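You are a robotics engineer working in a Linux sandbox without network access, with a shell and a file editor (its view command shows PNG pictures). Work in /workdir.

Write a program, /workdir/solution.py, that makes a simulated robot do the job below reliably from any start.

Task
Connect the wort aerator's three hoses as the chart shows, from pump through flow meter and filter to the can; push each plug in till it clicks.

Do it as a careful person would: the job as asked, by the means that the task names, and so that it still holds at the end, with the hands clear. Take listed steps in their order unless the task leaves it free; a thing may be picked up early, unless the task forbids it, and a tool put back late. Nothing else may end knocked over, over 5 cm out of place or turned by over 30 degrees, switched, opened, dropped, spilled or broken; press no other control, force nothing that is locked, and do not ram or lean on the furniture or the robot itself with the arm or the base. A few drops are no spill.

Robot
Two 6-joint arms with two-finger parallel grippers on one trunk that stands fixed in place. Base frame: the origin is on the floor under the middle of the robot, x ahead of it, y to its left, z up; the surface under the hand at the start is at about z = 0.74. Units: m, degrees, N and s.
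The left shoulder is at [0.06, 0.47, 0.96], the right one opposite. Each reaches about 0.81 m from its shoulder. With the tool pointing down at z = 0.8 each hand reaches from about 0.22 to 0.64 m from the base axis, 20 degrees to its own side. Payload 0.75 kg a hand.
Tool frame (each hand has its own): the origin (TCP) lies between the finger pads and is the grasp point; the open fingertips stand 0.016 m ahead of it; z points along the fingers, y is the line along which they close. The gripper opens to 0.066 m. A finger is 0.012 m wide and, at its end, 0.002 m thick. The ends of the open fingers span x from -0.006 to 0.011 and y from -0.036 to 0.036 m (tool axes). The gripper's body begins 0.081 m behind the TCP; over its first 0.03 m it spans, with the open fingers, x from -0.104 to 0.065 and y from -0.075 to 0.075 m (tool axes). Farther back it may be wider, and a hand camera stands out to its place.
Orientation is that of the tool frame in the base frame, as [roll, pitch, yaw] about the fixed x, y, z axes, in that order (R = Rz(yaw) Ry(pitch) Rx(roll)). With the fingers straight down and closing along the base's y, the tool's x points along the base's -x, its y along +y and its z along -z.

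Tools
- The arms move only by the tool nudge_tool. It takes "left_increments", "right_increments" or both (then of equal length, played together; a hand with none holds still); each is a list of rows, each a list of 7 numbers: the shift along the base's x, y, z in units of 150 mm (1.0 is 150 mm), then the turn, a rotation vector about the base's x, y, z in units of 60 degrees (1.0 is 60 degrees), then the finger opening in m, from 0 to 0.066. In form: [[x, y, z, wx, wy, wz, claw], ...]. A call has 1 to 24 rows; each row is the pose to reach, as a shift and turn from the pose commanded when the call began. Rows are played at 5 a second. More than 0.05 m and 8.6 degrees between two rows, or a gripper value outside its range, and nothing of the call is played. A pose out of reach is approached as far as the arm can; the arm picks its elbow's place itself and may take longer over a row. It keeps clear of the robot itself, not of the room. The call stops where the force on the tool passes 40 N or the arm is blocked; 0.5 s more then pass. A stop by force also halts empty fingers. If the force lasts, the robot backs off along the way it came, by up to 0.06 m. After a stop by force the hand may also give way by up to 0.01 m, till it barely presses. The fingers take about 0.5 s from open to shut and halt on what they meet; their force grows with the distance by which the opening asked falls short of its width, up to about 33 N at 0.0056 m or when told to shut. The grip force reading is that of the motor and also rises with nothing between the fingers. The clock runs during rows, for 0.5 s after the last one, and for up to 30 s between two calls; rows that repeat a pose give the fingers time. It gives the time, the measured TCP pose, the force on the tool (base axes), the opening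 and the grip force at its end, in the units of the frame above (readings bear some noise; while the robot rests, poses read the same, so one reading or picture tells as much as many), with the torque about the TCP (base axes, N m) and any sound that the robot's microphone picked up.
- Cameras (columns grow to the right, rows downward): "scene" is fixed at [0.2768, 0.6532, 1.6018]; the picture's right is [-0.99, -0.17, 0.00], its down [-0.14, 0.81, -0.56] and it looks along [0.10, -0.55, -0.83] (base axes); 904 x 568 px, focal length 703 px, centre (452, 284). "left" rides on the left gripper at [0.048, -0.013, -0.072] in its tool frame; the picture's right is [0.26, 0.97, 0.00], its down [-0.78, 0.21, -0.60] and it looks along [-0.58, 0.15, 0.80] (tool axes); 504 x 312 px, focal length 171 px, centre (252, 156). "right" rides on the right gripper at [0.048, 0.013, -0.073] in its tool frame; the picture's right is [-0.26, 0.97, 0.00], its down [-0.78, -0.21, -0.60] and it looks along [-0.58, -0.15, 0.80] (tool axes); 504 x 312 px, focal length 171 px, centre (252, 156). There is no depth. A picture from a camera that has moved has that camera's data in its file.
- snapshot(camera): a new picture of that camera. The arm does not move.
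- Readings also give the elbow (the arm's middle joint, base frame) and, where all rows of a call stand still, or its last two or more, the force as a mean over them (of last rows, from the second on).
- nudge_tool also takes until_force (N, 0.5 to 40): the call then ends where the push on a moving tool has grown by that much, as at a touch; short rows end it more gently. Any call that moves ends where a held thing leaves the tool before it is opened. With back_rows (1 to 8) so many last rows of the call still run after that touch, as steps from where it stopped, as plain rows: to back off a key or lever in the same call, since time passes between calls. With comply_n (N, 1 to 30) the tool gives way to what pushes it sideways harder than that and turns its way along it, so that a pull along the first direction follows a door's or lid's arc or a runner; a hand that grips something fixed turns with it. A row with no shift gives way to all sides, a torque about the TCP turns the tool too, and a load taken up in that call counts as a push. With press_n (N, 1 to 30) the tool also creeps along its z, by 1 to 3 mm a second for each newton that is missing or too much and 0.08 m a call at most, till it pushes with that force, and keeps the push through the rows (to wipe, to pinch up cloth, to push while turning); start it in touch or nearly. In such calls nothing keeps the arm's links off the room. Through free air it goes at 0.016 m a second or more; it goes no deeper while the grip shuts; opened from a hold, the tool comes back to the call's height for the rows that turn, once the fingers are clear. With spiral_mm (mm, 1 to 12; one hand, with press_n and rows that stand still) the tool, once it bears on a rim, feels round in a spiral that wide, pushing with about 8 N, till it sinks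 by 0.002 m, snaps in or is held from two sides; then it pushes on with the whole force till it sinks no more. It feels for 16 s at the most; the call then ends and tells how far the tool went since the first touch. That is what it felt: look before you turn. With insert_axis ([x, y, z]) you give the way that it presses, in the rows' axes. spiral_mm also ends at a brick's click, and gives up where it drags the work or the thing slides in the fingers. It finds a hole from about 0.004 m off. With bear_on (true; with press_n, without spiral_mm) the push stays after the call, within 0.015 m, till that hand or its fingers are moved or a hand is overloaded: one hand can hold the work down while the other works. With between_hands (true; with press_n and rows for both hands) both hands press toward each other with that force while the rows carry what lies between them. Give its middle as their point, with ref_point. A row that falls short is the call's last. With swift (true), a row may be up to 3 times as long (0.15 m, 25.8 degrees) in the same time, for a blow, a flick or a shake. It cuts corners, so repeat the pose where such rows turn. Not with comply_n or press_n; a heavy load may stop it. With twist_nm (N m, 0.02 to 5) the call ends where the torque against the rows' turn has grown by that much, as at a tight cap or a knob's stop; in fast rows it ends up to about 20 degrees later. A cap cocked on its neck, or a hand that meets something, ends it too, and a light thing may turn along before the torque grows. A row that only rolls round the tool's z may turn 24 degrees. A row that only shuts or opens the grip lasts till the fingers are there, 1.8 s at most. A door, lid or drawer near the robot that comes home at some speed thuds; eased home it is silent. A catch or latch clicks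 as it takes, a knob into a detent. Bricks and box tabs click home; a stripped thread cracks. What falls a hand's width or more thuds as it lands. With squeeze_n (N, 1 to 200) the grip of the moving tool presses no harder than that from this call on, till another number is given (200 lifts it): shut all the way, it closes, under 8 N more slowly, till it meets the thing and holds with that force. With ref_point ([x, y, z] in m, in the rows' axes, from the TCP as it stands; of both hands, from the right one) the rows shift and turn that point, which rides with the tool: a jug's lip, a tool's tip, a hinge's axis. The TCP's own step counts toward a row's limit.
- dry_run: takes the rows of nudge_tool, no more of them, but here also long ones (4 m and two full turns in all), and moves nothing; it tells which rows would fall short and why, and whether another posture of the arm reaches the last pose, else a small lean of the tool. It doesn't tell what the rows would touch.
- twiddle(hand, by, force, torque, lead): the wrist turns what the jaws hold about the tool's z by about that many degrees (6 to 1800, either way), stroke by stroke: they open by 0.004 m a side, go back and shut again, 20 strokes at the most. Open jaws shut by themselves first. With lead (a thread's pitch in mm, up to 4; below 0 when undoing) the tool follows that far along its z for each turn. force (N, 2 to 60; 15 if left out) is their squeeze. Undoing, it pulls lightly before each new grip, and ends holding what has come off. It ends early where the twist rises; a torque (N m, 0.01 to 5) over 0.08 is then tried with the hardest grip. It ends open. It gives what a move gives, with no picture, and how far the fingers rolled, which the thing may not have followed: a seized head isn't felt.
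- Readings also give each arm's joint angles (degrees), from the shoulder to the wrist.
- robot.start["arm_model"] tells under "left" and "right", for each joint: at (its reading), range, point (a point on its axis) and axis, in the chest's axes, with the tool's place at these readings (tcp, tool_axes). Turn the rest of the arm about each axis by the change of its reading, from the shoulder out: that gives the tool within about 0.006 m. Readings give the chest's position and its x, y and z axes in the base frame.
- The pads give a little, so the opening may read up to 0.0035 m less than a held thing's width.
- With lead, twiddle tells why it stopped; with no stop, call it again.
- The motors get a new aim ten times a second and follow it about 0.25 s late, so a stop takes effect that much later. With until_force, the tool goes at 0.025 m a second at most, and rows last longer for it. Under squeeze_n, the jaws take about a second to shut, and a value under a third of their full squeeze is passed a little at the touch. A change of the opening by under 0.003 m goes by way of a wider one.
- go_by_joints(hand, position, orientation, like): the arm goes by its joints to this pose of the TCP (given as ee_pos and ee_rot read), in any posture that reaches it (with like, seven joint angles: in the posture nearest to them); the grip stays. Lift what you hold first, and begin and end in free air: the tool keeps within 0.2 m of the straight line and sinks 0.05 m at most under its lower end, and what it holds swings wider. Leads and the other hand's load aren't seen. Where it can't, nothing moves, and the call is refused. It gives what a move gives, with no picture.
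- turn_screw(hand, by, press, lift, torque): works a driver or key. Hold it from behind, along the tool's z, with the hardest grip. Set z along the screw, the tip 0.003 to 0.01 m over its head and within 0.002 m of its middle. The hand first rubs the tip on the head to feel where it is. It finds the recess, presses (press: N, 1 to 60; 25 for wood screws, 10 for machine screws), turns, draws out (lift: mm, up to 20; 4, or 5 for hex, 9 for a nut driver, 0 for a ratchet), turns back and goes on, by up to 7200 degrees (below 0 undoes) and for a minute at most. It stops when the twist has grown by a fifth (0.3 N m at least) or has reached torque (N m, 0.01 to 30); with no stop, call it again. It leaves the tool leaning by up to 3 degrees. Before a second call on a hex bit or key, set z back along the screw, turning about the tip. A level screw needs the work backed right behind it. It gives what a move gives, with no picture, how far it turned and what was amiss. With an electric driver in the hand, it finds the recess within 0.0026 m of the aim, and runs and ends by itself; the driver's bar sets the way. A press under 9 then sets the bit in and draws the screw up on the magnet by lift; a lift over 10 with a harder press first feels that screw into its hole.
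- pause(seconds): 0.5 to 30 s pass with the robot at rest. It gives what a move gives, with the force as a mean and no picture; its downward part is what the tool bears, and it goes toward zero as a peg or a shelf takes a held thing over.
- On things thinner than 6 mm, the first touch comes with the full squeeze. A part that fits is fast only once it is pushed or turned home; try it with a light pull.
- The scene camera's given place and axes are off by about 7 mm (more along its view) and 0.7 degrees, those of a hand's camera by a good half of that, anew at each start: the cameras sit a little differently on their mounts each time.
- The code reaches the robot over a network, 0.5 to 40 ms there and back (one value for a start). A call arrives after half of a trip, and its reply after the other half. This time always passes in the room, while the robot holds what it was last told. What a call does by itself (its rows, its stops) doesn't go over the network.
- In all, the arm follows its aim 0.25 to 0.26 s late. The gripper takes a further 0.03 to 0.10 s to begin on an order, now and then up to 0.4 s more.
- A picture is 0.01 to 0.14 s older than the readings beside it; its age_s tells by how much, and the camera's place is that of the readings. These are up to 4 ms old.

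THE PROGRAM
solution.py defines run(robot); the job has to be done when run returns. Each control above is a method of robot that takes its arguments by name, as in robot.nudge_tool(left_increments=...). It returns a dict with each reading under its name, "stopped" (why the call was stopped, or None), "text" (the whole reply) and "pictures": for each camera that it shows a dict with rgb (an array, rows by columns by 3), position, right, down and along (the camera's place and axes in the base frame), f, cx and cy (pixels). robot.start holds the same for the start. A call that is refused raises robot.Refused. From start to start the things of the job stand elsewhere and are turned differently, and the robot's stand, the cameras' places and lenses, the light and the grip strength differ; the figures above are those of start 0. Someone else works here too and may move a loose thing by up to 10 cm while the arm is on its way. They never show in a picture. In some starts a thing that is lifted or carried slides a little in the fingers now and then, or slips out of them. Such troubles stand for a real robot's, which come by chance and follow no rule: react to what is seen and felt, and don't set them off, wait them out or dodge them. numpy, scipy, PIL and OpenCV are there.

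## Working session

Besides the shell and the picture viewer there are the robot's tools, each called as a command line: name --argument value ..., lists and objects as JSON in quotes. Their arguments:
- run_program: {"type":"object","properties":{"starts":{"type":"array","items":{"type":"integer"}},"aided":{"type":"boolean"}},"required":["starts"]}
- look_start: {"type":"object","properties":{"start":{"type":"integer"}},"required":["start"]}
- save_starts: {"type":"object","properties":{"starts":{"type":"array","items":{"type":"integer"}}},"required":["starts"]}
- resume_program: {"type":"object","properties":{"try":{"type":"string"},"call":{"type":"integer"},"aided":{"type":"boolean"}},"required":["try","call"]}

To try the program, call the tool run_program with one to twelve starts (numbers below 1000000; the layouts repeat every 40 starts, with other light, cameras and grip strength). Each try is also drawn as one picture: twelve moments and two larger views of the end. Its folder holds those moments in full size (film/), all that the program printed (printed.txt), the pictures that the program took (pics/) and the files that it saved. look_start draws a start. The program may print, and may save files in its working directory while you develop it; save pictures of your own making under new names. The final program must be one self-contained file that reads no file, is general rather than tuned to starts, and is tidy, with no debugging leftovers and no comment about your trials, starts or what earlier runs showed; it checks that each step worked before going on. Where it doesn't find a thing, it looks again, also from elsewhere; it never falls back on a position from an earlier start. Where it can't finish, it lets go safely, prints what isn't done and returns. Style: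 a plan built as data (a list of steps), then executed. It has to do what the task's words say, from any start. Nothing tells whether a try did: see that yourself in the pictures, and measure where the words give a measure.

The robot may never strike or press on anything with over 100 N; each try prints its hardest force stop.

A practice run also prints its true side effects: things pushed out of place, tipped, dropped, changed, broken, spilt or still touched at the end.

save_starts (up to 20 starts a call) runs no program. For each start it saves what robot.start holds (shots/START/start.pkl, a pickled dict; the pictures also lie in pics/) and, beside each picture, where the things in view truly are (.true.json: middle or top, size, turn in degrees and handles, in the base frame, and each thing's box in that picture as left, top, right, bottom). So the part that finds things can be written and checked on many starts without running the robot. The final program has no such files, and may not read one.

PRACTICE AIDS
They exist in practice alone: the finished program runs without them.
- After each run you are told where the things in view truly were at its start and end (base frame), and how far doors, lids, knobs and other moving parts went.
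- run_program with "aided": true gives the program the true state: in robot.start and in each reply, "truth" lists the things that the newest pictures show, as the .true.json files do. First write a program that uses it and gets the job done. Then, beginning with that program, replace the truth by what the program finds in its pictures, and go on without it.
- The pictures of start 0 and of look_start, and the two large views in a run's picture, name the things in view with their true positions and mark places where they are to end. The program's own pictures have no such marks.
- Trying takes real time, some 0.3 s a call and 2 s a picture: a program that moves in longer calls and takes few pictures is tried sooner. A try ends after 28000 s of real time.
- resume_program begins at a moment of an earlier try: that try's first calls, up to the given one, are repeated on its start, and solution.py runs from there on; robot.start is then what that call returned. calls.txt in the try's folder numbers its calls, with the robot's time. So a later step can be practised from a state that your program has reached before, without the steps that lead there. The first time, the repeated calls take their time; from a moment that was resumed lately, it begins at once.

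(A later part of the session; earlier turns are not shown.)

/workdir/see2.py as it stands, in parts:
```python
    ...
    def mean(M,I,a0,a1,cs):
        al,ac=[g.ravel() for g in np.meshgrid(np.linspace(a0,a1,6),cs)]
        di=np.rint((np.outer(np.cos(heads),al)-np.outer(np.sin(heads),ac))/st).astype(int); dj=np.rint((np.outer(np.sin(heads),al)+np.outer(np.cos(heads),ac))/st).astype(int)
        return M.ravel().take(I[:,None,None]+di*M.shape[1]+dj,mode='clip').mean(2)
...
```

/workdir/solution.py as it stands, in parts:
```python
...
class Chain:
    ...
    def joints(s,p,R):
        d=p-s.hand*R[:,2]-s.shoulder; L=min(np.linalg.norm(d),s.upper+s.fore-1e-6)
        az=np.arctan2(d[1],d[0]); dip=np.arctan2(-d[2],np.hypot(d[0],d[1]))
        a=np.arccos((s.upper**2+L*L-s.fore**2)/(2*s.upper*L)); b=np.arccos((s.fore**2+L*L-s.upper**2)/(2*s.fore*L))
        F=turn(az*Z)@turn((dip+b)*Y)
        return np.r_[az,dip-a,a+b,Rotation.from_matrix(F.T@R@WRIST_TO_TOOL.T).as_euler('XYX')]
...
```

```bash
cd /workdir && cat > src/a_head.py <<'EOF'
"""Connects the wort aerator's three hoses with two arms and their hand cameras.

The sockets are surveyed first; they also calibrate both arms. Then each plug is found,
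picked up, measured in the fingers and pushed home until it clicks. Units: m and degrees.
"""
from dataclasses import dataclass
from itertools import product

import cv2
import numpy as np
from scipy import ndimage
from scipy.optimize import least_squares
from scipy.spatial.transform import Rotation

X, Y, Z = np.eye(3)
BENCH_Z = 0.74

# A plug, along its axis from its middle toward its tip: (place, radius).
PLUG_RADIUS = 0.008
BARREL = ((-0.0215, 0.005), (-0.0175, PLUG_RADIUS), (0.0095, PLUG_RADIUS))
SLEEVE = ((-0.0295, 0.0035), (-0.0215, 0.0035))
PLUG_TIP, PLUG_SHOULDER = 0.0215, 0.0095
LYING_Z = BENCH_Z + PLUG_RADIUS
HOSE_RADIUS, HOSE_LENGTH = 0.003, 0.47
# Hose colours as (log red/green, log blue/green), relative to the bench.
HUES = {"blue": (-0.3, 0.55), "yellow": (0.3, -1.1), "red": (1.0, -0.1)}

# The sockets stand in a row, facing the robot.
SOCKET_Z, SOCKET_LENGTH, PAIR_SPACING = BENCH_Z + 0.05, 0.022, 0.07
SOCKETS = ("pump OUT", "filter IN", "filter OUT", "meter IN", "meter OUT", "can AIR")
# The blocks of each device: (depth from, depth to, half width, height), from its front.
DEVICES = {
    "pump": ((0, 0.095, 0.048, 0.106),),
    "filter": ((0, 0.066, 0.06, 0.111), (0.003, 0.063, 0.03, 0.19)),
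    "meter": ((0, 0.055, 0.06, 0.106), (0.015, 0.045, 0.022, 0.215)),
    "can": ((0, 0.16, 0.025, 0.18), (0.004, 0.15, 0.045, 0.18), (0.014, 0.14, 0.063, 0.19),
            (0.032, 0.12, 0.078, 0.2), (0.04, 0.12, 0.05, 0.27)),
}

# The gripper, in its own frame.
WIDE = 0.066
HEEL, TOE = np.array([0.0105, 0, 0.016]), np.array([-0.006, 0, 0.016])


class Trouble(Exception):
    """A step did not work."""


# ---------------------------------------------------------------- geometry

def unit(vector):
    return np.asarray(vector, float) / np.linalg.norm(vector)


def turn(vector):
    return Rotation.from_rotvec(vector).as_matrix()


def turn_vector(matrix):
    return Rotation.from_matrix(matrix).as_rotvec()


def wrap(radians):
    return (radians + np.pi) % (2 * np.pi) - np.pi


def level(heading):
    return np.array([np.cos(np.radians(heading)), np.sin(np.radians(heading)), 0.0])


def heading_of(direction):
    return np.degrees(np.arctan2(direction[1], direction[0]))


def tool_axes(heading, tilt, roll=0.0):
    """Fingers down, facing `heading`, tipped forward by `tilt` and rolled about the heading."""
    lean = Rotation.from_euler("ZXY", [heading, roll, -tilt], degrees=True)
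    return lean.as_matrix() @ np.diag([-1.0, 1.0, -1.0])


def tool_angles(axes):
    lean = Rotation.from_matrix(axes @ np.diag([-1.0, 1.0, -1.0]))
    heading, roll, pitch = lean.as_euler("ZXY", degrees=True)
    return np.array([heading, -pitch, roll])


def hand_outline(opening):
    """Points on the outside of the hand: those of the fingers, and those of its body."""
    fingers = [(x, side * (opening / 2 + 0.003 + 0.41 * (0.016 - z)), z)
               for z, front, back in ((0.016, -0.006, 0.011), (-0.005, -0.013, 0.016),
                                      (-0.025, -0.02, 0.022), (-0.045, -0.027, 0.027))
               for x in (front, back) for side in (1, -1)]
    body = [*product((-0.035, 0.025), np.linspace(-0.075, 0.075, 7), (-0.085, -0.11)),
            *product((-0.06, -0.085, -0.104), (-0.021, 0, 0.021), (-0.098,)),
            *product((-0.112,), (-0.021, 0, 0.021), (-0.118, -0.14)),
            *product((0.069,), (-0.025, 0.025), (-0.072, -0.09)),
            *product((-0.035, 0.035), (-0.04, 0.04), (-0.16, -0.2))]
    return np.array(fingers), np.array(body)
EOF
cat > src/b_arm.py <<'EOF'


# ---------------------------------------------------------------- arms

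class Arm:
    """One arm. Poses are (position, axes), true as far as the arm is calibrated."""

    JOINT_AXES = (Z, Y, Y, X, Y, X)
    WRIST_TO_TOOL = np.array([[0, 0, 1.0], [0, 1, 0], [-1, 0, 0]])
    FRICTION = np.radians([0.08, 0.68, 0.38, 0.15, 0.2, 0.15])
    # How far readings may be off: the joints, the arm's foot, the camera's place and axes.
    ERROR_SPREAD = np.r_[np.radians([0.7, 0.4, 0.4, 2.5, 2, 2.5]), [0.005] * 6,
                         np.radians([0.4] * 3)]

    def __init__(self, robot, name):
        self.robot, self.name, self.side = robot, name, 1 if name == "left" else -1
        model, chest = robot.start["arm_model"][name], robot.start["chest position"]
        chain = np.array([*(model["point"][i] for i in (1, 3, 5)), model["tcp"]]) + chest
        self.shoulder = chain[0]
        self.upper, self.fore, self.hand = np.linalg.norm(np.diff(chain, axis=0), axis=1)
        self.errors = np.zeros(len(self.ERROR_SPREAD))
        self.opening = WIDE
        self.sounds = []
        self.take(robot.start)
        self.sent = self.forward(self.read)
        self.sag, self.slack = np.zeros(6), np.zeros(6)

    def take(self, reply):
        axes = Rotation.from_euler("xyz", reply[self.name + "_ee_rot"], degrees=True).as_matrix()
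        self.read = self.inverse(np.array(reply[self.name + "_ee_pos"]), axes)
        self.width = reply[self.name + "_grip_width"]
        if reply.get("heard"):
            self.sounds.append(str(reply["heard"]))

    def forward(self, joints):
        position, axes = self.shoulder, np.eye(3)
        lengths = (0, self.upper, self.fore, 0, self.hand, 0)
        for axis, angle, length in zip(self.JOINT_AXES, np.transpose(joints), lengths):
            axes = axes @ turn(np.multiply.outer(angle, axis))
            position = position + length * axes[..., 0]
        return position, axes @ self.WRIST_TO_TOOL

    def inverse(self, position, axes):
        wrist = position - self.hand * axes[:, 2] - self.shoulder
        span = np.clip(np.linalg.norm(wrist), 0.05, self.upper + self.fore - 1e-6)
        waist, dip = np.arctan2(wrist[1], wrist[0]), np.arctan2(-wrist[2], np.hypot(*wrist[:2]))
        rise = np.arccos((self.upper ** 2 + span ** 2 - self.fore ** 2) / (2 * self.upper * span))
        drop = np.arccos((self.fore ** 2 + span ** 2 - self.upper ** 2) / (2 * self.fore * span))
        forearm = Rotation.from_euler("ZY", [waist, dip + drop]).as_matrix()
        bend = Rotation.from_matrix(forearm.T @ axes @ self.WRIST_TO_TOOL.T)
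        return np.r_[waist, dip - rise, rise + drop, bend.as_euler("XYX")]

    def true_pose(self, joints, errors):
        position, axes = self.forward(joints + errors[:6])
        return position + errors[6:9], axes

    @property
    def pose(self):
        return self.true_pose(self.read, self.errors)

    def joints_for(self, pose):
        return self.inverse(pose[0] - self.errors[6:9], pose[1]) - self.errors[:6]

    def ease(self, pose):
        """Degrees to spare before the elbow or the wrist is straight, or a joint at its end."""
        _, shoulder, elbow, twist, bend, roll = np.degrees(self.joints_for(pose))
        return min(elbow - 22, 150 - elbow, shoulder + 150, bend - 12, 120 - bend,
                   160 - abs(twist), 170 - abs(roll))

    def path(self, start, end, step=0.04):
        """Poses along the straight way, with a gentle start and stop."""
        angles = np.array([tool_angles(start[1]), tool_angles(end[1])])
        angles[:, 0] = (angles[:, 0] + 40 * self.side + 180) % 360 - 180 - 40 * self.side
        shift, swing = end[0] - start[0], angles[1] - angles[0]
        bound = np.linalg.norm(swing[1:]) + abs(swing[0])
        count = int(np.ceil(1.5 * max(np.linalg.norm(shift) / step, bound / 8, 0.5)))
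        shares = [3 * t * t - 2 * t ** 3 for t in np.arange(1, count + 1) / count]
        return [(start[0] + s * shift, tool_axes(*(angles[0] + s * swing))) for s in shares]

    def play(self, poses, **options):
        """Sends commanded poses; gives the reason if the robot stopped short of them."""
        for first in range(0, len(poses), 24):
            part = poses[first:first + 24]
            rows = [[*(position - self.sent[0]) / 0.15,
                     *turn_vector(axes @ self.sent[1].T) / np.radians(60), self.opening]
                    for position, axes in part]
            reply = self.robot.nudge_tool(**{self.name + "_increments": rows}, **options)
            self.take(reply)
            self.sent = part[-1]
            if reply["stopped"] or "out of reach" in reply["text"] or "press_n" in options:
                self.sent = self.forward(self.read)
                return reply["stopped"] or "out of reach"
        return None

    def move(self, pose, step=0.04, rest=2, touching=False):
        """Goes straight to a pose, allowing for the sag and the friction of the joints."""
        before, goal = self.read, self.joints_for(pose)
        way = wrap(goal - before)
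        slack = np.where(abs(way) > np.radians(0.06), self.FRICTION * np.sign(way), self.slack)
        poses = self.path(self.sent, self.forward(goal + self.sag + slack), step)
        stopped = self.play(poses + poses[-1:] * rest)
        if stopped:
            raise Trouble(f"the {self.name} arm stopped: {stopped}")
        moved, lag = wrap(self.read - before), wrap(self.inverse(*self.sent) - self.read)
        self.slack = np.where(abs(moved) > np.radians(0.12), self.FRICTION * np.sign(moved),
                              np.clip(lag - self.sag, -self.FRICTION, self.FRICTION))
        if rest and not touching:
            self.sag = lag - self.slack

    def settle(self, pose, tolerance, tries=5):
        """Moves to a pose and corrects until the position is within a tolerance on each axis."""
        for _ in range(tries):
            self.move(pose, step=0.02, rest=1)
            if np.all(abs(self.pose[0] - pose[0]) <= tolerance):
                break

    def grip(self, opening):
        self.opening = opening
        self.play([self.sent] * 4)

    def look(self):
        return View(self.robot.snapshot(camera=self.name)["pictures"][self.name], self)
EOF
cat > src/c_view.py <<'EOF'


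# ---------------------------------------------------------------- pictures

class View:
    """A hand camera's picture, with its colours measured against the green bench."""

    def __init__(self, picture, arm):
        self.arm, self.joints = arm, arm.read
        self.focal, self.middle = picture["f"], np.array([picture["cx"], picture["cy"]]) - 0.5
        position, axes = arm.forward(arm.read)
        given = np.transpose([picture["right"], picture["down"], picture["along"]])
        self.mount = (axes.T @ (picture["position"] - position),
                      axes.T @ Rotation.from_matrix(given).as_matrix())
        self.locate()

        self.rgb = np.asarray(picture["rgb"], np.float32)
        logs = np.log(cv2.GaussianBlur(self.rgb, (0, 0), 0.6) + 6)
        red, blue, light = logs[..., 0] - logs[..., 1], logs[..., 2] - logs[..., 1], logs.mean(2)
        bench = (abs(red + blue + 0.38) < 0.22) & (abs(red - blue) < 0.45) & (light > np.log(50))
        if bench.sum() < 500:
            bench = light > np.median(light)
        self.bench_level = np.exp(np.median(light[bench]))
        red, blue, self.light = (m - np.median(m[bench]) for m in (red, blue, light))
        lit = np.clip((self.light + 1.1) / 0.3, 0, 1)
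        self.hues = {}
        for colour, hue in HUES.items():
            (along, across), full = unit(hue).tolist(), float(np.hypot(*hue))
            depth, off = red * along + blue * across, abs(red * across - blue * along)
            self.hues[colour] = (np.clip((depth / full - 0.15) / 0.45, 0, 1) * lit
                                 * np.clip((0.12 + 0.42 * depth - off) / 0.1, 0, 1))
        self.grey = np.clip((0.2 - np.hypot(red - 0.15, blue - 0.09)) / 0.1, 0, 1) * lit
        self.white = self.grey * np.clip((self.light + 0.1) / 0.4, 0, 1)
        self.bench = np.clip((0.12 - np.hypot(red, blue)) / 0.05, 0, 1) * lit

    def on_hand(self, errors):
        """The camera's place and axes in the tool frame."""
        return self.mount[0] + errors[9:12], turn(errors[12:15]) @ self.mount[1]

    def locate(self):
        self.hand = self.arm.true_pose(self.joints, self.arm.errors)
        offset, lens = self.on_hand(self.arm.errors)
        self.position, self.axes = self.hand[0] + self.hand[1] @ offset, self.hand[1] @ lens

    def pixels(self, local):
        return self.middle + self.focal * local[..., :2] / np.maximum(local[..., 2:], 1e-3)

    def project(self, points):
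        return self.pixels((points - self.position) @ self.axes)

    def meet(self, pixel, axis, value):
        """Where a pixel's ray meets the plane on which one coordinate has a value."""
        ray = self.axes @ np.r_[(pixel - self.middle) / self.focal, 1]
        return self.position + ray * (value - self.position[axis]) / ray[axis]

    def sample(self, image, points):
        """An image's values at a two-dimensional array of points."""
        return sample(image, self.project(points))


def sample(image, pixels):
    return cv2.remap(image, pixels.astype(np.float32), None, cv2.INTER_LINEAR)


def grid(xs, ys, zs):
    return np.squeeze(np.stack(np.meshgrid(xs, ys, zs, indexing="ij"), -1))


def find_bores(view, face_x, ys, margin):
    """(score, pixel) of each dark bore in a bright ring on the upright plane at face_x."""
    step = 0.0007
    points = grid(face_x, np.arange(*ys, step), SOCKET_Z + np.arange(-margin - 0.01, margin + 0.01, step))
    image = view.sample(view.rgb.mean(2), points)
    radius = np.hypot(*np.mgrid[-13:14, -13:14]) * step
    blur = 0.55 * (face_x - view.position[0]) / view.focal
    disc = np.float32(radius < 0.0088) / np.sum(radius < 0.0088)
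    ring = 1 / (1 + np.exp((0.0042 - radius) / blur))
    ring = ring - np.sum(ring * disc)
    spread = cv2.filter2D(image ** 2, -1, disc) - cv2.filter2D(image, -1, disc) ** 2
    score = (cv2.filter2D(image, -1, np.float32(ring * disc))
             / np.sqrt(np.sum(ring ** 2 * disc) * (np.maximum(spread, 0) + 9)))
    peaks = (score > 0.8) & (score == ndimage.maximum_filter(score, 15))
    found = []
    for i, j in np.argwhere(peaks[13:-13, 13:-13]) + 13:
        rows = np.array([score[i - 1:i + 2, j], score[i, j - 1:j + 2]])
        offset = 0.5 * (rows[:, 0] - rows[:, 2]) / (rows @ [1, -2, 1] - 1e-9)
        found.append((score[i, j], view.project(points[i, j] + step * np.r_[0, offset])))
    return found


def find_sockets(view, face_xs, margin=0.035):
    """The pixels of the socket mouths in a view, if the row is near one of face_xs."""
    found = []
    for face_x in face_xs:
        half = min(0.45, 1.3 * (face_x - view.position[0]))
        found += find_bores(view, face_x, view.position[1] + np.array([-half, half]), margin)
    pixels = []
    for _, pixel in sorted(found, key=lambda f: -f[0]):
        if all(np.linalg.norm(pixel - other) > 6 for other in pixels):
            pixels.append(pixel)
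    return pixels


def name_sockets(view, pixels, face_x):
    """Names the sockets that the picture alone tells: on the blue pump, or in pairs."""
    named = {}
    mouths = [(view.meet(pixel, 0, face_x), pixel) for pixel in pixels]
    for mouth, pixel in mouths:
        beside = mouth + grid(SOCKET_LENGTH, [-0.02, 0.02], [-0.008, 0, 0.008])
        if view.sample(view.hues["blue"], beside).mean(1).max() > 0.6:
            named["pump OUT"] = pixel
    for (left, left_pixel), (right, right_pixel) in product(mouths, mouths):
        if abs(left[1] - right[1] - PAIR_SPACING) < 0.018 and abs(left[2] - right[2]) < 0.01:
            between = (left + right) / 2 + grid(SOCKET_LENGTH, [-0.006, 0, 0.006], [-0.006, 0.006])
            device = "filter" if np.median(view.sample(view.light, between)) > -0.55 else "meter"
            named[device + " IN"], named[device + " OUT"] = left_pixel, right_pixel
    return named


def find_heels(views):
    """The pixels of the open fingertips' rear corners: the fingers are dark in every view."""
    light = np.sort([v.rgb.mean(2) / v.bench_level for v in views], axis=0)[-2]
    light = cv2.resize(np.float32(light), None, fx=4, fy=4, interpolation=cv2.INTER_CUBIC)
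    parts, _ = ndimage.label(cv2.morphologyEx(np.uint8(light < 0.6), cv2.MORPH_OPEN, None))
    fingers = (np.argwhere(np.isin(parts, parts[-40][parts[-40] > 0]))[:, ::-1] - 1.5) / 4
    offset, lens = views[0].mount
    corners = []
    for side in (1, -1):
        heel = HEEL + side * WIDE / 2 * Y
        near, beyond = views[0].pixels((heel + [[0, 0, 0], [2e-3, -side * 1e-3, 1e-3]] - offset) @ lens)
        close = fingers[np.linalg.norm(fingers - near, axis=1) < 40]
        if not len(close):
            raise Trouble("the fingertips cannot be made out")
        corners.append(close[np.argmax(close @ (beyond - near))])
    return np.array(corners)
EOF
cat > src/d_rig.py <<'EOF'


# ---------------------------------------------------------------- the devices

class Rig:
    """The row of devices: where the sockets are and what the hands must keep off."""

    def __init__(self, face_x):
        self.face_x, self.ys = face_x, {}
        self.seated = {}

    def mouth(self, socket):
        return np.array([self.face_x, self.ys[socket], SOCKET_Z])

    def seat(self, socket):
        """The middle of a plug that is home in a socket."""
        return self.mouth(socket) - PLUG_SHOULDER * X

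    def blocks(self):
        front = self.face_x + SOCKET_LENGTH
        if len(self.ys) < len(SOCKETS):
            return np.array([[(self.face_x - 0.02, -1, 0), (2, 1, BENCH_Z + 0.27)]])
        blocks = [[(front + 0.085, -1, 0), (2, 1, 1.3)]]
        for device, parts in DEVICES.items():
            y = np.mean([y for socket, y in self.ys.items() if socket.startswith(device)])
            blocks += [[(front + near, y - half, 0), (front + far, y + half, BENCH_Z + height)]
                       for near, far, half, height in parts]
        for socket, y in self.ys.items():
            out = 0.045 if socket in self.seated else 0
            blocks.append([(self.face_x - out, y - 0.011, SOCKET_Z - 0.011),
                           (front, y + 0.011, SOCKET_Z + 0.011)])
        return np.array(blocks)

    def clearance(self, pose, opening):
        """The room that the hand has to spare, beyond a small margin, from devices and bench."""
        blocks = self.blocks()
        spare = []
        for outline, margin in zip(hand_outline(opening), (0.003, 0.007)):
            points = pose[0] + outline @ pose[1].T
            beyond = np.maximum(blocks[:, 0] - points[:, None], points[:, None] - blocks[:, 1])
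            gaps = np.linalg.norm(np.maximum(beyond, 0), axis=2) + np.minimum(beyond.max(2), 0)
            spare.append(gaps.min() - margin)
        return min(*spare, points[:, 2].min() - BENCH_Z - 0.007)

    def adjust(self, sightings, heels):
        """Fits the sockets' places and the arms' errors to (view, socket, pixel) sightings."""
        sockets, arms = list(self.ys), list(heels)
        spread = np.r_[[0.1] * (1 + len(sockets)), np.tile(Arm.ERROR_SPREAD, len(arms))]
        prior = np.r_[self.face_x, list(self.ys.values()), np.zeros(len(arms) * len(Arm.ERROR_SPREAD))]
        values = np.r_[prior[:1 + len(sockets)], np.concatenate([arm.errors for arm in arms])]
        corners = HEEL + np.outer([1, -1], (WIDE + 0.001) / 2 * Y)

        def misses(values):
            found = []
            for arm, errors in zip(arms, np.split(values[1 + len(sockets):], len(arms))):
                views, names, pixels = zip(*[s for s in sightings if s[0].arm is arm])
                mouths = np.array([(values[0], values[1 + sockets.index(n)], SOCKET_Z) for n in names])
                position, axes = arm.true_pose(np.array([v.joints for v in views]), errors)
                offset, lens = (np.array(part) for part in zip(*[v.mount for v in views]))
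                offset, lens = offset + errors[9:12], turn(errors[12:15]) @ lens
                in_hand = np.einsum("ni,nij->nj", mouths - position, axes)
                found.append((views[0].pixels(np.einsum("ni,nij->nj", in_hand - offset, lens)) - pixels) / 0.25)
                found.append((views[0].pixels((corners - offset[0]) @ lens[0]) - heels[arm]) / 0.6)
            return np.concatenate(found)

        for scale in (100, 20, 6, 3, 3):
            weights = 1 / np.sqrt(1 + np.sum(misses(values) ** 2, axis=1, keepdims=True) / scale ** 2)
            values = least_squares(lambda v: np.r_[np.ravel(weights * misses(v)), (v - prior) / spread],
                                   values, x_scale=spread, max_nfev=4).x
        self.face_x, self.ys = values[0], dict(zip(sockets, values[1:]))
        for arm, errors in zip(arms, np.split(values[1 + len(sockets):], len(arms))):
            arm.errors = errors
        return 0.25 * np.median(np.linalg.norm(misses(values), axis=1))

    def measure(self, looks, heels):
        """Tells the sockets in (view, pixels) looks apart and calibrates the arms on them."""
        sightings = [(view, socket, pixel) for view, pixels in looks
                     for socket, pixel in name_sockets(view, pixels, self.face_x).items()]
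        if any(sum(s[0].arm is arm for s in sightings) < 6 for arm in heels):
            return False
        self.ys = {name: np.median([v.meet(p, 0, self.face_x)[1] for v, n, p in sightings if n == name])
                   for name in SOCKETS if any(s[1] == name for s in sightings)}
        self.adjust(sightings, heels)

        mouths = []
        for view, pixels in looks:
            view.locate()
            mouths += [(view, pixel, view.meet(pixel, 0, self.face_x)) for pixel in pixels]
        mouths = [(view, pixel, m[1]) for view, pixel, m in mouths if abs(m[2] - SOCKET_Z) < 0.005]
        rest = [y for *_, y in mouths if all(abs(y - known) > 0.05 for known in self.ys.values())]
        if rest and len(self.ys) == len(SOCKETS) - 1:
            self.ys["can AIR"] = min(rest, key=lambda y: np.sum(np.minimum(abs(rest - y), 0.01)))
        sightings = [(view, socket, pixel) for view, pixel, y in mouths
                     for socket, known in self.ys.items() if abs(y - known) < 0.008]
        if any(sum(s[1] == socket for s in sightings) < 2 for socket in SOCKETS):
            self.ys = {}
            return False
        return self.adjust(sightings, heels) < 0.6
EOF
cat > src/f_job.py <<'EOF'


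# ---------------------------------------------------------------- the job

class Job:
    # Views of the row: (distance from it, offset along it, height), then heading and tilt.
    SURVEY = (((0.17, 0.25, 0.16), 0, 38), ((0.12, 0.21, 0.11), 25, 32), ((0.12, 0.20, 0.10), -15, 48),
              ((0.17, 0.09, 0.15), 0, 28), ((0.12, 0.06, 0.11), 0, 42))
    SECOND_SURVEY = (((0.15, 0.36, 0.13), 0, 45), ((0.14, 0.28, 0.10), 0, 50), ((0.14, 0.14, 0.10), 0, 50),
                     ((0.16, 0.0, 0.12), -15, 45))

    def __init__(self, robot):
        self.left, self.right = self.arms = Arm(robot, "left"), Arm(robot, "right")
        self.rig = Rig(0.45)

    # ------------------------------------------------------------ getting about

    def free(self, arm, pose, opening=None):
        return arm.ease(pose) > 0 and self.rig.clearance(pose, opening or arm.opening) > 0

    def travel(self, arm, goal, step=0.04):
        """Goes to a pose by the first of several ways that keeps off the devices."""
        start = arm.pose

        def drawn_back(pose):
            return np.r_[min(pose[0][0], self.rig.face_x - 0.11), pose[0][1:]], pose[1]

        middle = (drawn_back(start)[0] + drawn_back(goal)[0]) / 2
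        turned = arm.path(start, goal)
        upright = (middle + 0.02 * Z, tool_axes(tool_angles(turned[len(turned) // 2][1])[0], 0))
        inward = ((upright[0] + [0.3, arm.side * 0.25, middle[2]]) / 2, upright[1])
        ways = [[], [drawn_back(goal)], [drawn_back(start)], [drawn_back(start), drawn_back(goal)]]
        ways += [way for via in (upright, inward)
                 for way in ([via], [drawn_back(start), via, drawn_back(goal)])]
        ease = min(0, arm.ease(start), arm.ease(goal)) - 2
        room = min(0.005, *(self.rig.clearance(p, arm.opening) for p in (start, goal))) - 0.002
        for way in ways:
            stops = [start, *way, goal]
            if all(arm.ease(pose) > ease and self.rig.clearance(pose, arm.opening) > room
                   for leg in zip(stops, stops[1:]) for pose in arm.path(*leg, step=0.02)):
                for via in way:
                    arm.move(via, step, rest=0)
                return arm.move(goal, step)
        raise Trouble(f"the {arm.name} arm has no clear way")

    def park(self, arm):
        home = np.array([0.22, arm.side * 0.38, 1.03])
        if np.linalg.norm(arm.pose[0] - home) > 0.04:
            self.travel(arm, (home, tool_axes(0, 0)))

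    def use(self, arm):
        """Gets the other arm out of the way."""
        self.park(self.right if arm is self.left else self.left)

    def look_from(self, arm, position, heading, tilt):
        """A picture from a place, with the hand rolled as the wrist needs; None if out of reach."""
        for roll in (0, 10, -10, 20, -20, 30):
            pose = np.array(position), tool_axes(arm.side * heading, tilt, arm.side * roll)
            if arm.ease(pose) > 8 and self.free(arm, pose):
                self.use(arm)
                self.travel(arm, pose)
                return arm.look()
        return None

    # ------------------------------------------------------------ the survey

    def find_row(self):
        """Roughly, the distance of the row of sockets and the middle of it."""
        mouths, looks = [], []
        for x, y, z, tilt in ((0.29, 0.2, 0.98, 32), (0.3, 0.3, 0.92, 42), (0.32, 0.12, 0.92, 42)):
            for arm in self.arms:
                view = self.look_from(arm, (x, arm.side * y, z), 0, tilt)
                if view:
                    looks.append((view, find_sockets(view, np.arange(0.42, 0.68, 0.05))))
                    mouths += [view.meet(pixel, 2, SOCKET_Z) for pixel in looks[-1][1]]
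            face_x = np.median([m[0] for m in mouths] or [0])
            ys = [m[1] for m in mouths if abs(m[0] - face_x) < 0.05]
            if len(ys) >= 5 and np.ptp(ys) > 0.35:
                return face_x, (max(ys) + min(ys)) / 2, looks
        raise Trouble("the sockets are not in sight")

    def survey(self):
        for arm in self.arms:
            arm.grip(WIDE)
        self.rig.face_x, middle, looks = self.find_row()
        for places in (self.SURVEY, self.SECOND_SURVEY):
            for arm in self.arms[::-1]:
                for (distance, offset, height), heading, tilt in places:
                    place = (self.rig.face_x - distance, middle + arm.side * offset, BENCH_Z + height)
                    view = self.look_from(arm, place, heading, tilt)
                    if view:
                        looks.append((view, find_sockets(view, self.rig.face_x + np.array([-0.025, 0, 0.025]))))
            heels = {arm: find_heels([view for view, _ in looks if view.arm is arm]) for arm in self.arms}
            if self.rig.measure(looks, heels):
                return
        raise Trouble("the six sockets could not all be made out")
EOF
cat > dev_tail1.py <<'EOF'

import pickle, time
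np.set_printoptions(precision=4, suppress=True, linewidth=160)
def run(robot):
    LOG=[]
    def look(self):
        r=self.robot.snapshot(camera=self.name); LOG.append(dict(arm=self.name,pic=r['pictures'][self.name],read=self.read,truth=r.get('truth'),opening=self.opening))
        return View(r['pictures'][self.name],self)
    Arm.look=look
    adj=Rig.adjust
    def adjust(self,s,h):
        t=time.process_time(); r=adj(self,s,h); print('adjust',len(s),'%.2f'%r,'%.1fs'%(time.process_time()-t)); return r
    Rig.adjust=adjust
    job=Job(robot)
    try:
        job.survey()
        y=job.rig.ys; print('%.4f'%job.rig.face_x,'%.4f'%y['pump OUT'],np.array([y[s]-y['pump OUT'] for s in SOCKETS]),len(LOG))
        n=len(LOG)
        for arm in job.arms:
            arm.grip(0.0)
            for x,yy,z,t in((0.25,0.22,1.0,3),(job.rig.face_x-0.2,0.22,0.98,18)):
                job.look_from(arm,(x,arm.side*yy+y['pump OUT']-0.25,z),0,t)
    except Trouble as e: print('TROUBLE',e); n=None
    pickle.dump(dict(log=LOG,n=n,start={k:v for k,v in robot.start.items() if k!='pictures'},errors={a.name:a.errors for a in job.arms},face_x=job.rig.face_x,ys=job.rig.ys),open('log.pkl','wb'))
EOF
cat src/[a-f]_*.py dev_tail1.py > solution.py && python3 -c "import solution"
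```

```text
(no output)
```

run_program --starts '[0,1]' --aided true

```text
start 0: the program ran to its end; ended at 66 s after 40 calls; force stops 0; side effects: none; picture: runs/011_start0/film.png
truly, at the start (base frame, m): yellow hose middle [0.369, 0.141, 0.744]; hose plug middle [0.38, 0.403, 0.748], turned 179.0 degrees; hose plug middle [0.381, -0.12, 0.748], turned 1.0 degrees; red hose middle [0.287, 0.09, 0.744]; hose plug middle [0.312, 0.35, 0.748], turned 176.0 degrees; hose plug middle [0.284, -0.172, 0.748], turned -2.0 degrees; blue hose middle [0.428, 0.067, 0.744]; hose plug middle [0.405, 0.328, 0.748], turned -173.0 degrees; hose plug middle [0.473, -0.19, 0.748], turned 8.0 degrees
truly, at the end (base frame, m): yellow hose middle [0.369, 0.141, 0.744]; hose plug middle [0.38, 0.403, 0.748], turned 179.0 degrees; hose plug middle [0.381, -0.12, 0.748], turned 1.0 degrees; red hose middle [0.287, 0.09, 0.744]; hose plug middle [0.312, 0.35, 0.748], turned 176.0 degrees; hose plug middle [0.284, -0.172, 0.748], turned -2.0 degrees; blue hose middle [0.428, 0.067, 0.744]; hose plug middle [0.405, 0.328, 0.748], turned -173.0 degrees; hose plug middle [0.473, -0.19, 0.748], turned 8.0 degrees
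adjust 35 0.08 0.7s
adjust 46 0.08 0.6s
0.5164 0.3203 [ 0.     -0.1451 -0.2152 -0.3302 -0.4001 -0.5601] 12

start 1: the program ran to its end; ended at 66 s after 40 calls; force stops 0; side effects: none; picture: runs/011_start1/film.png
truly, at the start (base frame, m): yellow hose middle [0.331, 0.196, 0.746]; hose plug middle [0.339, 0.44, 0.748], turned -5.0 degrees; hose plug middle [0.458, -0.006, 0.748], turned -122.0 degrees; red hose middle [0.417, 0.008, 0.745]; hose plug middle [0.382, 0.266, 0.748], turned -13.0 degrees; hose plug middle [0.483, -0.244, 0.748], turned -169.0 degrees; blue hose middle [0.371, 0.02, 0.744]; hose plug middle [0.445, 0.263, 0.748], turned 166.0 degrees; hose plug middle [0.366, -0.233, 0.748], turned -4.0 degrees
truly, at the end (base frame, m): yellow hose middle [0.331, 0.196, 0.746]; hose plug middle [0.339, 0.44, 0.748], turned -5.0 degrees; hose plug middle [0.458, -0.006, 0.748], turned -122.0 degrees; red hose middle [0.417, 0.008, 0.745]; hose plug middle [0.382, 0.266, 0.748], turned -13.0 degrees; hose plug middle [0.483, -0.244, 0.748], turned -169.0 degrees; blue hose middle [0.371, 0.02, 0.744]; hose plug middle [0.445, 0.263, 0.748], turned 166.0 degrees; hose plug middle [0.366, -0.233, 0.748], turned -4.0 degrees
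adjust 27 0.10 0.7s
adjust 44 0.14 0.7s
0.5179 0.3690 [ 0.     -0.145  -0.215  -0.3298 -0.3997 -0.5597] 12
```

run_program --starts '[2,3,4,5,6,7,8,9,10]' --aided true

```text
start 2: the program ran to its end; ended at 65 s after 40 calls; force stops 0; side effects: none; picture: runs/012_start2/film.png
truly, at the start (base frame, m): yellow hose middle [0.414, 0.05, 0.744]; hose plug middle [0.396, 0.312, 0.748], turned -174.0 degrees; hose plug middle [0.455, -0.208, 0.748], turned 7.0 degrees; red hose middle [0.364, -0.002, 0.744]; hose plug middle [0.359, 0.259, 0.748], turned -177.0 degrees; hose plug middle [0.39, -0.263, 0.748], turned 4.0 degrees; blue hose middle [0.277, 0.041, 0.744]; hose plug middle [0.307, 0.301, 0.748], turned 175.0 degrees; hose plug middle [0.27, -0.22, 0.748], turned -4.0 degrees
truly, at the end (base frame, m): yellow hose middle [0.414, 0.05, 0.744]; hose plug middle [0.396, 0.312, 0.748], turned -174.0 degrees; hose plug middle [0.455, -0.208, 0.748], turned 7.0 degrees; red hose middle [0.364, -0.002, 0.744]; hose plug middle [0.359, 0.259, 0.748], turned -177.0 degrees; hose plug middle [0.39, -0.263, 0.748], turned 4.0 degrees; blue hose middle [0.277, 0.041, 0.744]; hose plug middle [0.307, 0.301, 0.748], turned 175.0 degrees; hose plug middle [0.27, -0.22, 0.748], turned -4.0 degrees; funnel lid middle [0.355, 0.7, 0.752], turned -90.0 degrees
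adjust 25 0.09 0.7s
adjust 38 0.11 0.8s
0.5110 0.2707 [ 0.     -0.1449 -0.2149 -0.3299 -0.3998 -0.5597] 12

start 3: the program ran to its end; ended at 67 s after 40 calls; force stops 0; side effects: none; picture: runs/012_start3/film.png
truly, at the start (base frame, m): yellow hose middle [0.317, 0.121, 0.744]; hose plug middle [0.34, 0.382, 0.748], turned 177.0 degrees; hose plug middle [0.316, -0.141, 0.748], turned -2.0 degrees; red hose middle [0.486, 0.093, 0.746]; hose plug middle [0.513, 0.347, 0.748], turned 173.0 degrees; hose plug middle [0.52, -0.161, 0.748], turned 2.0 degrees; blue hose middle [0.502, -0.033, 0.744]; hose plug middle [0.561, 0.221, 0.748], turned 175.0 degrees; hose plug middle [0.471, -0.291, 0.748], turned -6.0 degrees
truly, at the end (base frame, m): yellow hose middle [0.317, 0.121, 0.744]; hose plug middle [0.34, 0.382, 0.748], turned 177.0 degrees; hose plug middle [0.316, -0.141, 0.748], turned -2.0 degrees; red hose middle [0.486, 0.093, 0.746]; hose plug middle [0.513, 0.347, 0.748], turned 173.0 degrees; hose plug middle [0.52, -0.161, 0.748], turned 2.0 degrees; blue hose middle [0.502, -0.033, 0.744]; hose plug middle [0.561, 0.221, 0.748], turned 175.0 degrees; hose plug middle [0.471, -0.291, 0.748], turned -6.0 degrees
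adjust 27 0.09 0.4s
adjust 38 0.11 0.5s
0.5588 0.3208 [ 0.     -0.1448 -0.2147 -0.3296 -0.3994 -0.5594] 12

start 4: the program ran to its end; ended at 65 s after 40 calls; force stops 0; side effects: none; picture: runs/012_start4/film.png
truly, at the start (base frame, m): yellow hose middle [0.473, 0.016, 0.744]; hose plug middle [0.444, 0.274, 0.748], turned -165.0 degrees; hose plug middle [0.521, -0.241, 0.748], turned 8.0 degrees; red hose middle [0.365, -0.06, 0.744]; hose plug middle [0.293, 0.191, 0.748], turned -158.0 degrees; hose plug middle [0.429, -0.312, 0.748], turned 2.0 degrees; blue hose middle [0.39, -0.15, 0.747]; hose plug middle [0.484, 0.086, 0.748], turned 172.0 degrees; hose plug middle [0.361, -0.403, 0.748], turned -5.0 degrees
truly, at the end (base frame, m): yellow hose middle [0.473, 0.016, 0.744]; hose plug middle [0.444, 0.274, 0.748], turned -165.0 degrees; hose plug middle [0.521, -0.241, 0.748], turned 8.0 degrees; red hose middle [0.365, -0.06, 0.744]; hose plug middle [0.293, 0.191, 0.748], turned -158.0 degrees; hose plug middle [0.429, -0.312, 0.748], turned 2.0 degrees; blue hose middle [0.39, -0.15, 0.747]; hose plug middle [0.484, 0.086, 0.748], turned 172.0 degrees; hose plug middle [0.361, -0.403, 0.748], turned -5.0 degrees; funnel lid middle [0.405, 0.6, 0.752], turned -90.0 degrees
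adjust 24 0.08 0.4s
adjust 36 0.11 0.4s
0.5648 0.1685 [ 0.     -0.1452 -0.2153 -0.3303 -0.4003 -0.5596] 12

start 5: the program ran to its end; ended at 65 s after 40 calls; force stops 0; side effects: none; picture: runs/012_start5/film.png
truly, at the start (base frame, m): yellow hose middle [0.27, 0.187, 0.745]; hose plug middle [0.292, 0.448, 0.748], turned -2.0 degrees; hose plug middle [0.268, -0.074, 0.748], turned -175.0 degrees; red hose middle [0.385, 0.219, 0.744]; hose plug middle [0.409, 0.48, 0.748], turned 176.0 degrees; hose plug middle [0.383, -0.043, 0.748], turned -2.0 degrees; blue hose middle [0.271, 0.068, 0.744]; hose plug middle [0.223, 0.324, 0.748], turned -168.0 degrees; hose plug middle [0.344, -0.182, 0.748], turned 11.0 degrees; hose chart middle [0.719, 0.131, 0.898], turned -103.0 degrees
truly, at the end (base frame, m): yellow hose middle [0.27, 0.187, 0.745]; hose plug middle [0.292, 0.448, 0.748], turned -2.0 degrees; hose plug middle [0.268, -0.074, 0.748], turned -175.0 degrees; red hose middle [0.385, 0.219, 0.744]; hose plug middle [0.409, 0.48, 0.748], turned 176.0 degrees; hose plug middle [0.383, -0.043, 0.748], turned -2.0 degrees; blue hose middle [0.271, 0.068, 0.744]; hose plug middle [0.223, 0.324, 0.748], turned -168.0 degrees; hose plug middle [0.344, -0.182, 0.748], turned 11.0 degrees
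adjust 28 0.10 0.3s
adjust 37 0.10 0.4s
0.4600 0.3682 [ 0.     -0.1453 -0.2153 -0.3302 -0.4002 -0.5606] 12

start 6: the program ran to its end; ended at 69 s after 40 calls; force stops 0; side effects: none; picture: runs/012_start6/film.png
truly, at the start (base frame, m): yellow hose middle [0.427, 0.235, 0.744]; hose plug middle [0.451, 0.495, 0.748], turned 176.0 degrees; hose plug middle [0.426, -0.027, 0.748], turned -2.0 degrees; red hose middle [0.485, 0.118, 0.744]; hose plug middle [0.462, 0.378, 0.748], turned -173.0 degrees; hose plug middle [0.53, -0.14, 0.748], turned 8.0 degrees; blue hose middle [0.564, 0.137, 0.744]; hose plug middle [0.562, 0.399, 0.748], turned -178.0 degrees; hose plug middle [0.59, -0.124, 0.748], turned 3.0 degrees
truly, at the end (base frame, m): yellow hose middle [0.427, 0.235, 0.744]; hose plug middle [0.451, 0.495, 0.748], turned 176.0 degrees; hose plug middle [0.426, -0.027, 0.748], turned -2.0 degrees; red hose middle [0.485, 0.118, 0.744]; hose plug middle [0.462, 0.378, 0.748], turned -173.0 degrees; hose plug middle [0.53, -0.14, 0.748], turned 8.0 degrees; blue hose middle [0.564, 0.137, 0.744]; hose plug middle [0.562, 0.399, 0.748], turned -178.0 degrees; hose plug middle [0.59, -0.124, 0.748], turned 3.0 degrees
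adjust 29 0.08 0.6s
adjust 45 0.10 0.6s
0.5639 0.3688 [ 0.     -0.1447 -0.2146 -0.3295 -0.3995 -0.5595] 12

start 7: the program ran to its end; ended at 70 s after 40 calls; force stops 0; side effects: none; picture: runs/012_start7/film.png
truly, at the start (base frame, m): yellow hose middle [0.395, 0.206, 0.744]; hose plug middle [0.429, 0.466, 0.748], turned 174.0 degrees; hose plug middle [0.384, -0.055, 0.748], turned -4.0 degrees; red hose middle [0.517, 0.009, 0.746]; hose plug middle [0.549, 0.267, 0.748], turned 178.0 degrees; hose plug middle [0.525, -0.251, 0.748], turned 4.0 degrees; blue hose middle [0.491, 0.104, 0.744]; hose plug middle [0.456, 0.363, 0.748], turned -170.0 degrees; hose plug middle [0.551, -0.15, 0.748], turned 9.0 degrees
truly, at the end (base frame, m): yellow hose middle [0.395, 0.206, 0.744]; hose plug middle [0.429, 0.466, 0.748], turned 174.0 degrees; hose plug middle [0.384, -0.055, 0.748], turned -4.0 degrees; red hose middle [0.517, 0.009, 0.746]; hose plug middle [0.549, 0.267, 0.748], turned 178.0 degrees; hose plug middle [0.525, -0.251, 0.748], turned 4.0 degrees; blue hose middle [0.491, 0.104, 0.744]; hose plug middle [0.456, 0.363, 0.748], turned -170.0 degrees; hose plug middle [0.551, -0.15, 0.748], turned 9.0 degrees
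adjust 20 0.16 0.6s
adjust 33 0.22 0.6s
0.5611 0.3696 [ 0.     -0.1451 -0.2148 -0.3297 -0.3996 -0.5597] 12

start 8: the program ran to its end; ended at 67 s after 40 calls; force stops 0; side effects: none; picture: runs/012_start8/film.png
truly, at the start (base frame, m): yellow hose middle [0.353, 0.115, 0.744]; hose plug middle [0.377, 0.376, 0.748], turned 176.0 degrees; hose plug middle [0.351, -0.147, 0.748], turned -2.0 degrees; red hose middle [0.52, 0.057, 0.744]; hose plug middle [0.535, 0.319, 0.748], turned 179.0 degrees; hose plug middle [0.528, -0.204, 0.748], turned 0.0 degrees; blue hose middle [0.439, 0.01, 0.744]; hose plug middle [0.446, 0.271, 0.748], turned -180.0 degrees; hose plug middle [0.454, -0.252, 0.748], turned 1.0 degrees
truly, at the end (base frame, m): yellow hose middle [0.353, 0.115, 0.744]; hose plug middle [0.377, 0.376, 0.748], turned 176.0 degrees; hose plug middle [0.351, -0.147, 0.748], turned -2.0 degrees; red hose middle [0.52, 0.057, 0.744]; hose plug middle [0.535, 0.319, 0.748], turned 179.0 degrees; hose plug middle [0.528, -0.204, 0.748], turned 0.0 degrees; blue hose middle [0.439, 0.01, 0.744]; hose plug middle [0.446, 0.271, 0.748], turned -180.0 degrees; hose plug middle [0.454, -0.252, 0.748], turned 1.0 degrees
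adjust 23 0.09 0.6s
adjust 36 0.11 0.7s
0.5614 0.3215 [ 0.     -0.145  -0.215  -0.3301 -0.3999 -0.5602] 12

start 9: the program ran to its end; ended at 66 s after 40 calls; force stops 0; side effects: none; picture: runs/012_start9/film.png
truly, at the start (base frame, m): yellow hose middle [0.279, 0.25, 0.744]; hose plug middle [0.338, 0.504, 0.748], turned 171.0 degrees; hose plug middle [0.261, -0.009, 0.748], turned 177.0 degrees; red hose middle [0.391, 0.122, 0.744]; hose plug middle [0.394, 0.384, 0.748], turned -178.0 degrees; hose plug middle [0.412, -0.139, 0.748], turned 2.0 degrees; blue hose middle [0.31, 0.047, 0.744]; hose plug middle [0.383, 0.293, 0.748], turned -23.0 degrees; hose plug middle [0.309, -0.211, 0.748], turned -178.0 degrees
truly, at the end (base frame, m): yellow hose middle [0.279, 0.25, 0.744]; hose plug middle [0.338, 0.504, 0.748], turned 171.0 degrees; hose plug middle [0.261, -0.009, 0.748], turned 177.0 degrees; red hose middle [0.391, 0.122, 0.744]; hose plug middle [0.394, 0.384, 0.748], turned -178.0 degrees; hose plug middle [0.412, -0.139, 0.748], turned 2.0 degrees; blue hose middle [0.31, 0.047, 0.744]; hose plug middle [0.383, 0.293, 0.748], turned -23.0 degrees; hose plug middle [0.309, -0.211, 0.748], turned -178.0 degrees
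adjust 28 0.10 0.5s
adjust 40 0.10 0.7s
0.4706 0.3688 [ 0.     -0.1449 -0.2146 -0.3293 -0.3991 -0.5592] 12

start 10: the program ran to its end; ended at 64 s after 40 calls; force stops 0; side effects: none; picture: runs/012_start10/film.png
truly, at the start (base frame, m): yellow hose middle [0.233, -0.072, 0.744]; hose plug middle [0.247, 0.19, 0.748], turned 179.0 degrees; hose plug middle [0.243, -0.333, 0.748], turned 1.0 degrees; red hose middle [0.429, 0.035, 0.744]; hose plug middle [0.467, 0.294, 0.748], turned 174.0 degrees; hose plug middle [0.413, -0.226, 0.748], turned -5.0 degrees; blue hose middle [0.36, -0.077, 0.744]; hose plug middle [0.417, 0.178, 0.748], turned 169.0 degrees; hose plug middle [0.325, -0.337, 0.748], turned -10.0 degrees
truly, at the end (base frame, m): yellow hose middle [0.233, -0.072, 0.744]; hose plug middle [0.247, 0.19, 0.748], turned 179.0 degrees; hose plug middle [0.243, -0.333, 0.748], turned 1.0 degrees; red hose middle [0.429, 0.035, 0.744]; hose plug middle [0.467, 0.294, 0.748], turned 174.0 degrees; hose plug middle [0.413, -0.226, 0.748], turned -5.0 degrees; blue hose middle [0.36, -0.077, 0.744]; hose plug middle [0.417, 0.178, 0.748], turned 169.0 degrees; hose plug middle [0.325, -0.337, 0.748], turned -10.0 degrees; funnel lid middle [0.305, 0.65, 0.752], turned -90.0 degrees; gasket ring middle [0.435, 0.598, 0.755], turned -90.0 degrees
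adjust 23 0.09 0.4s
adjust 35 0.14 0.5s
0.4644 0.2214 [ 0.     -0.1452 -0.2151 -0.3299 -0.3995 -0.5597] 12
```

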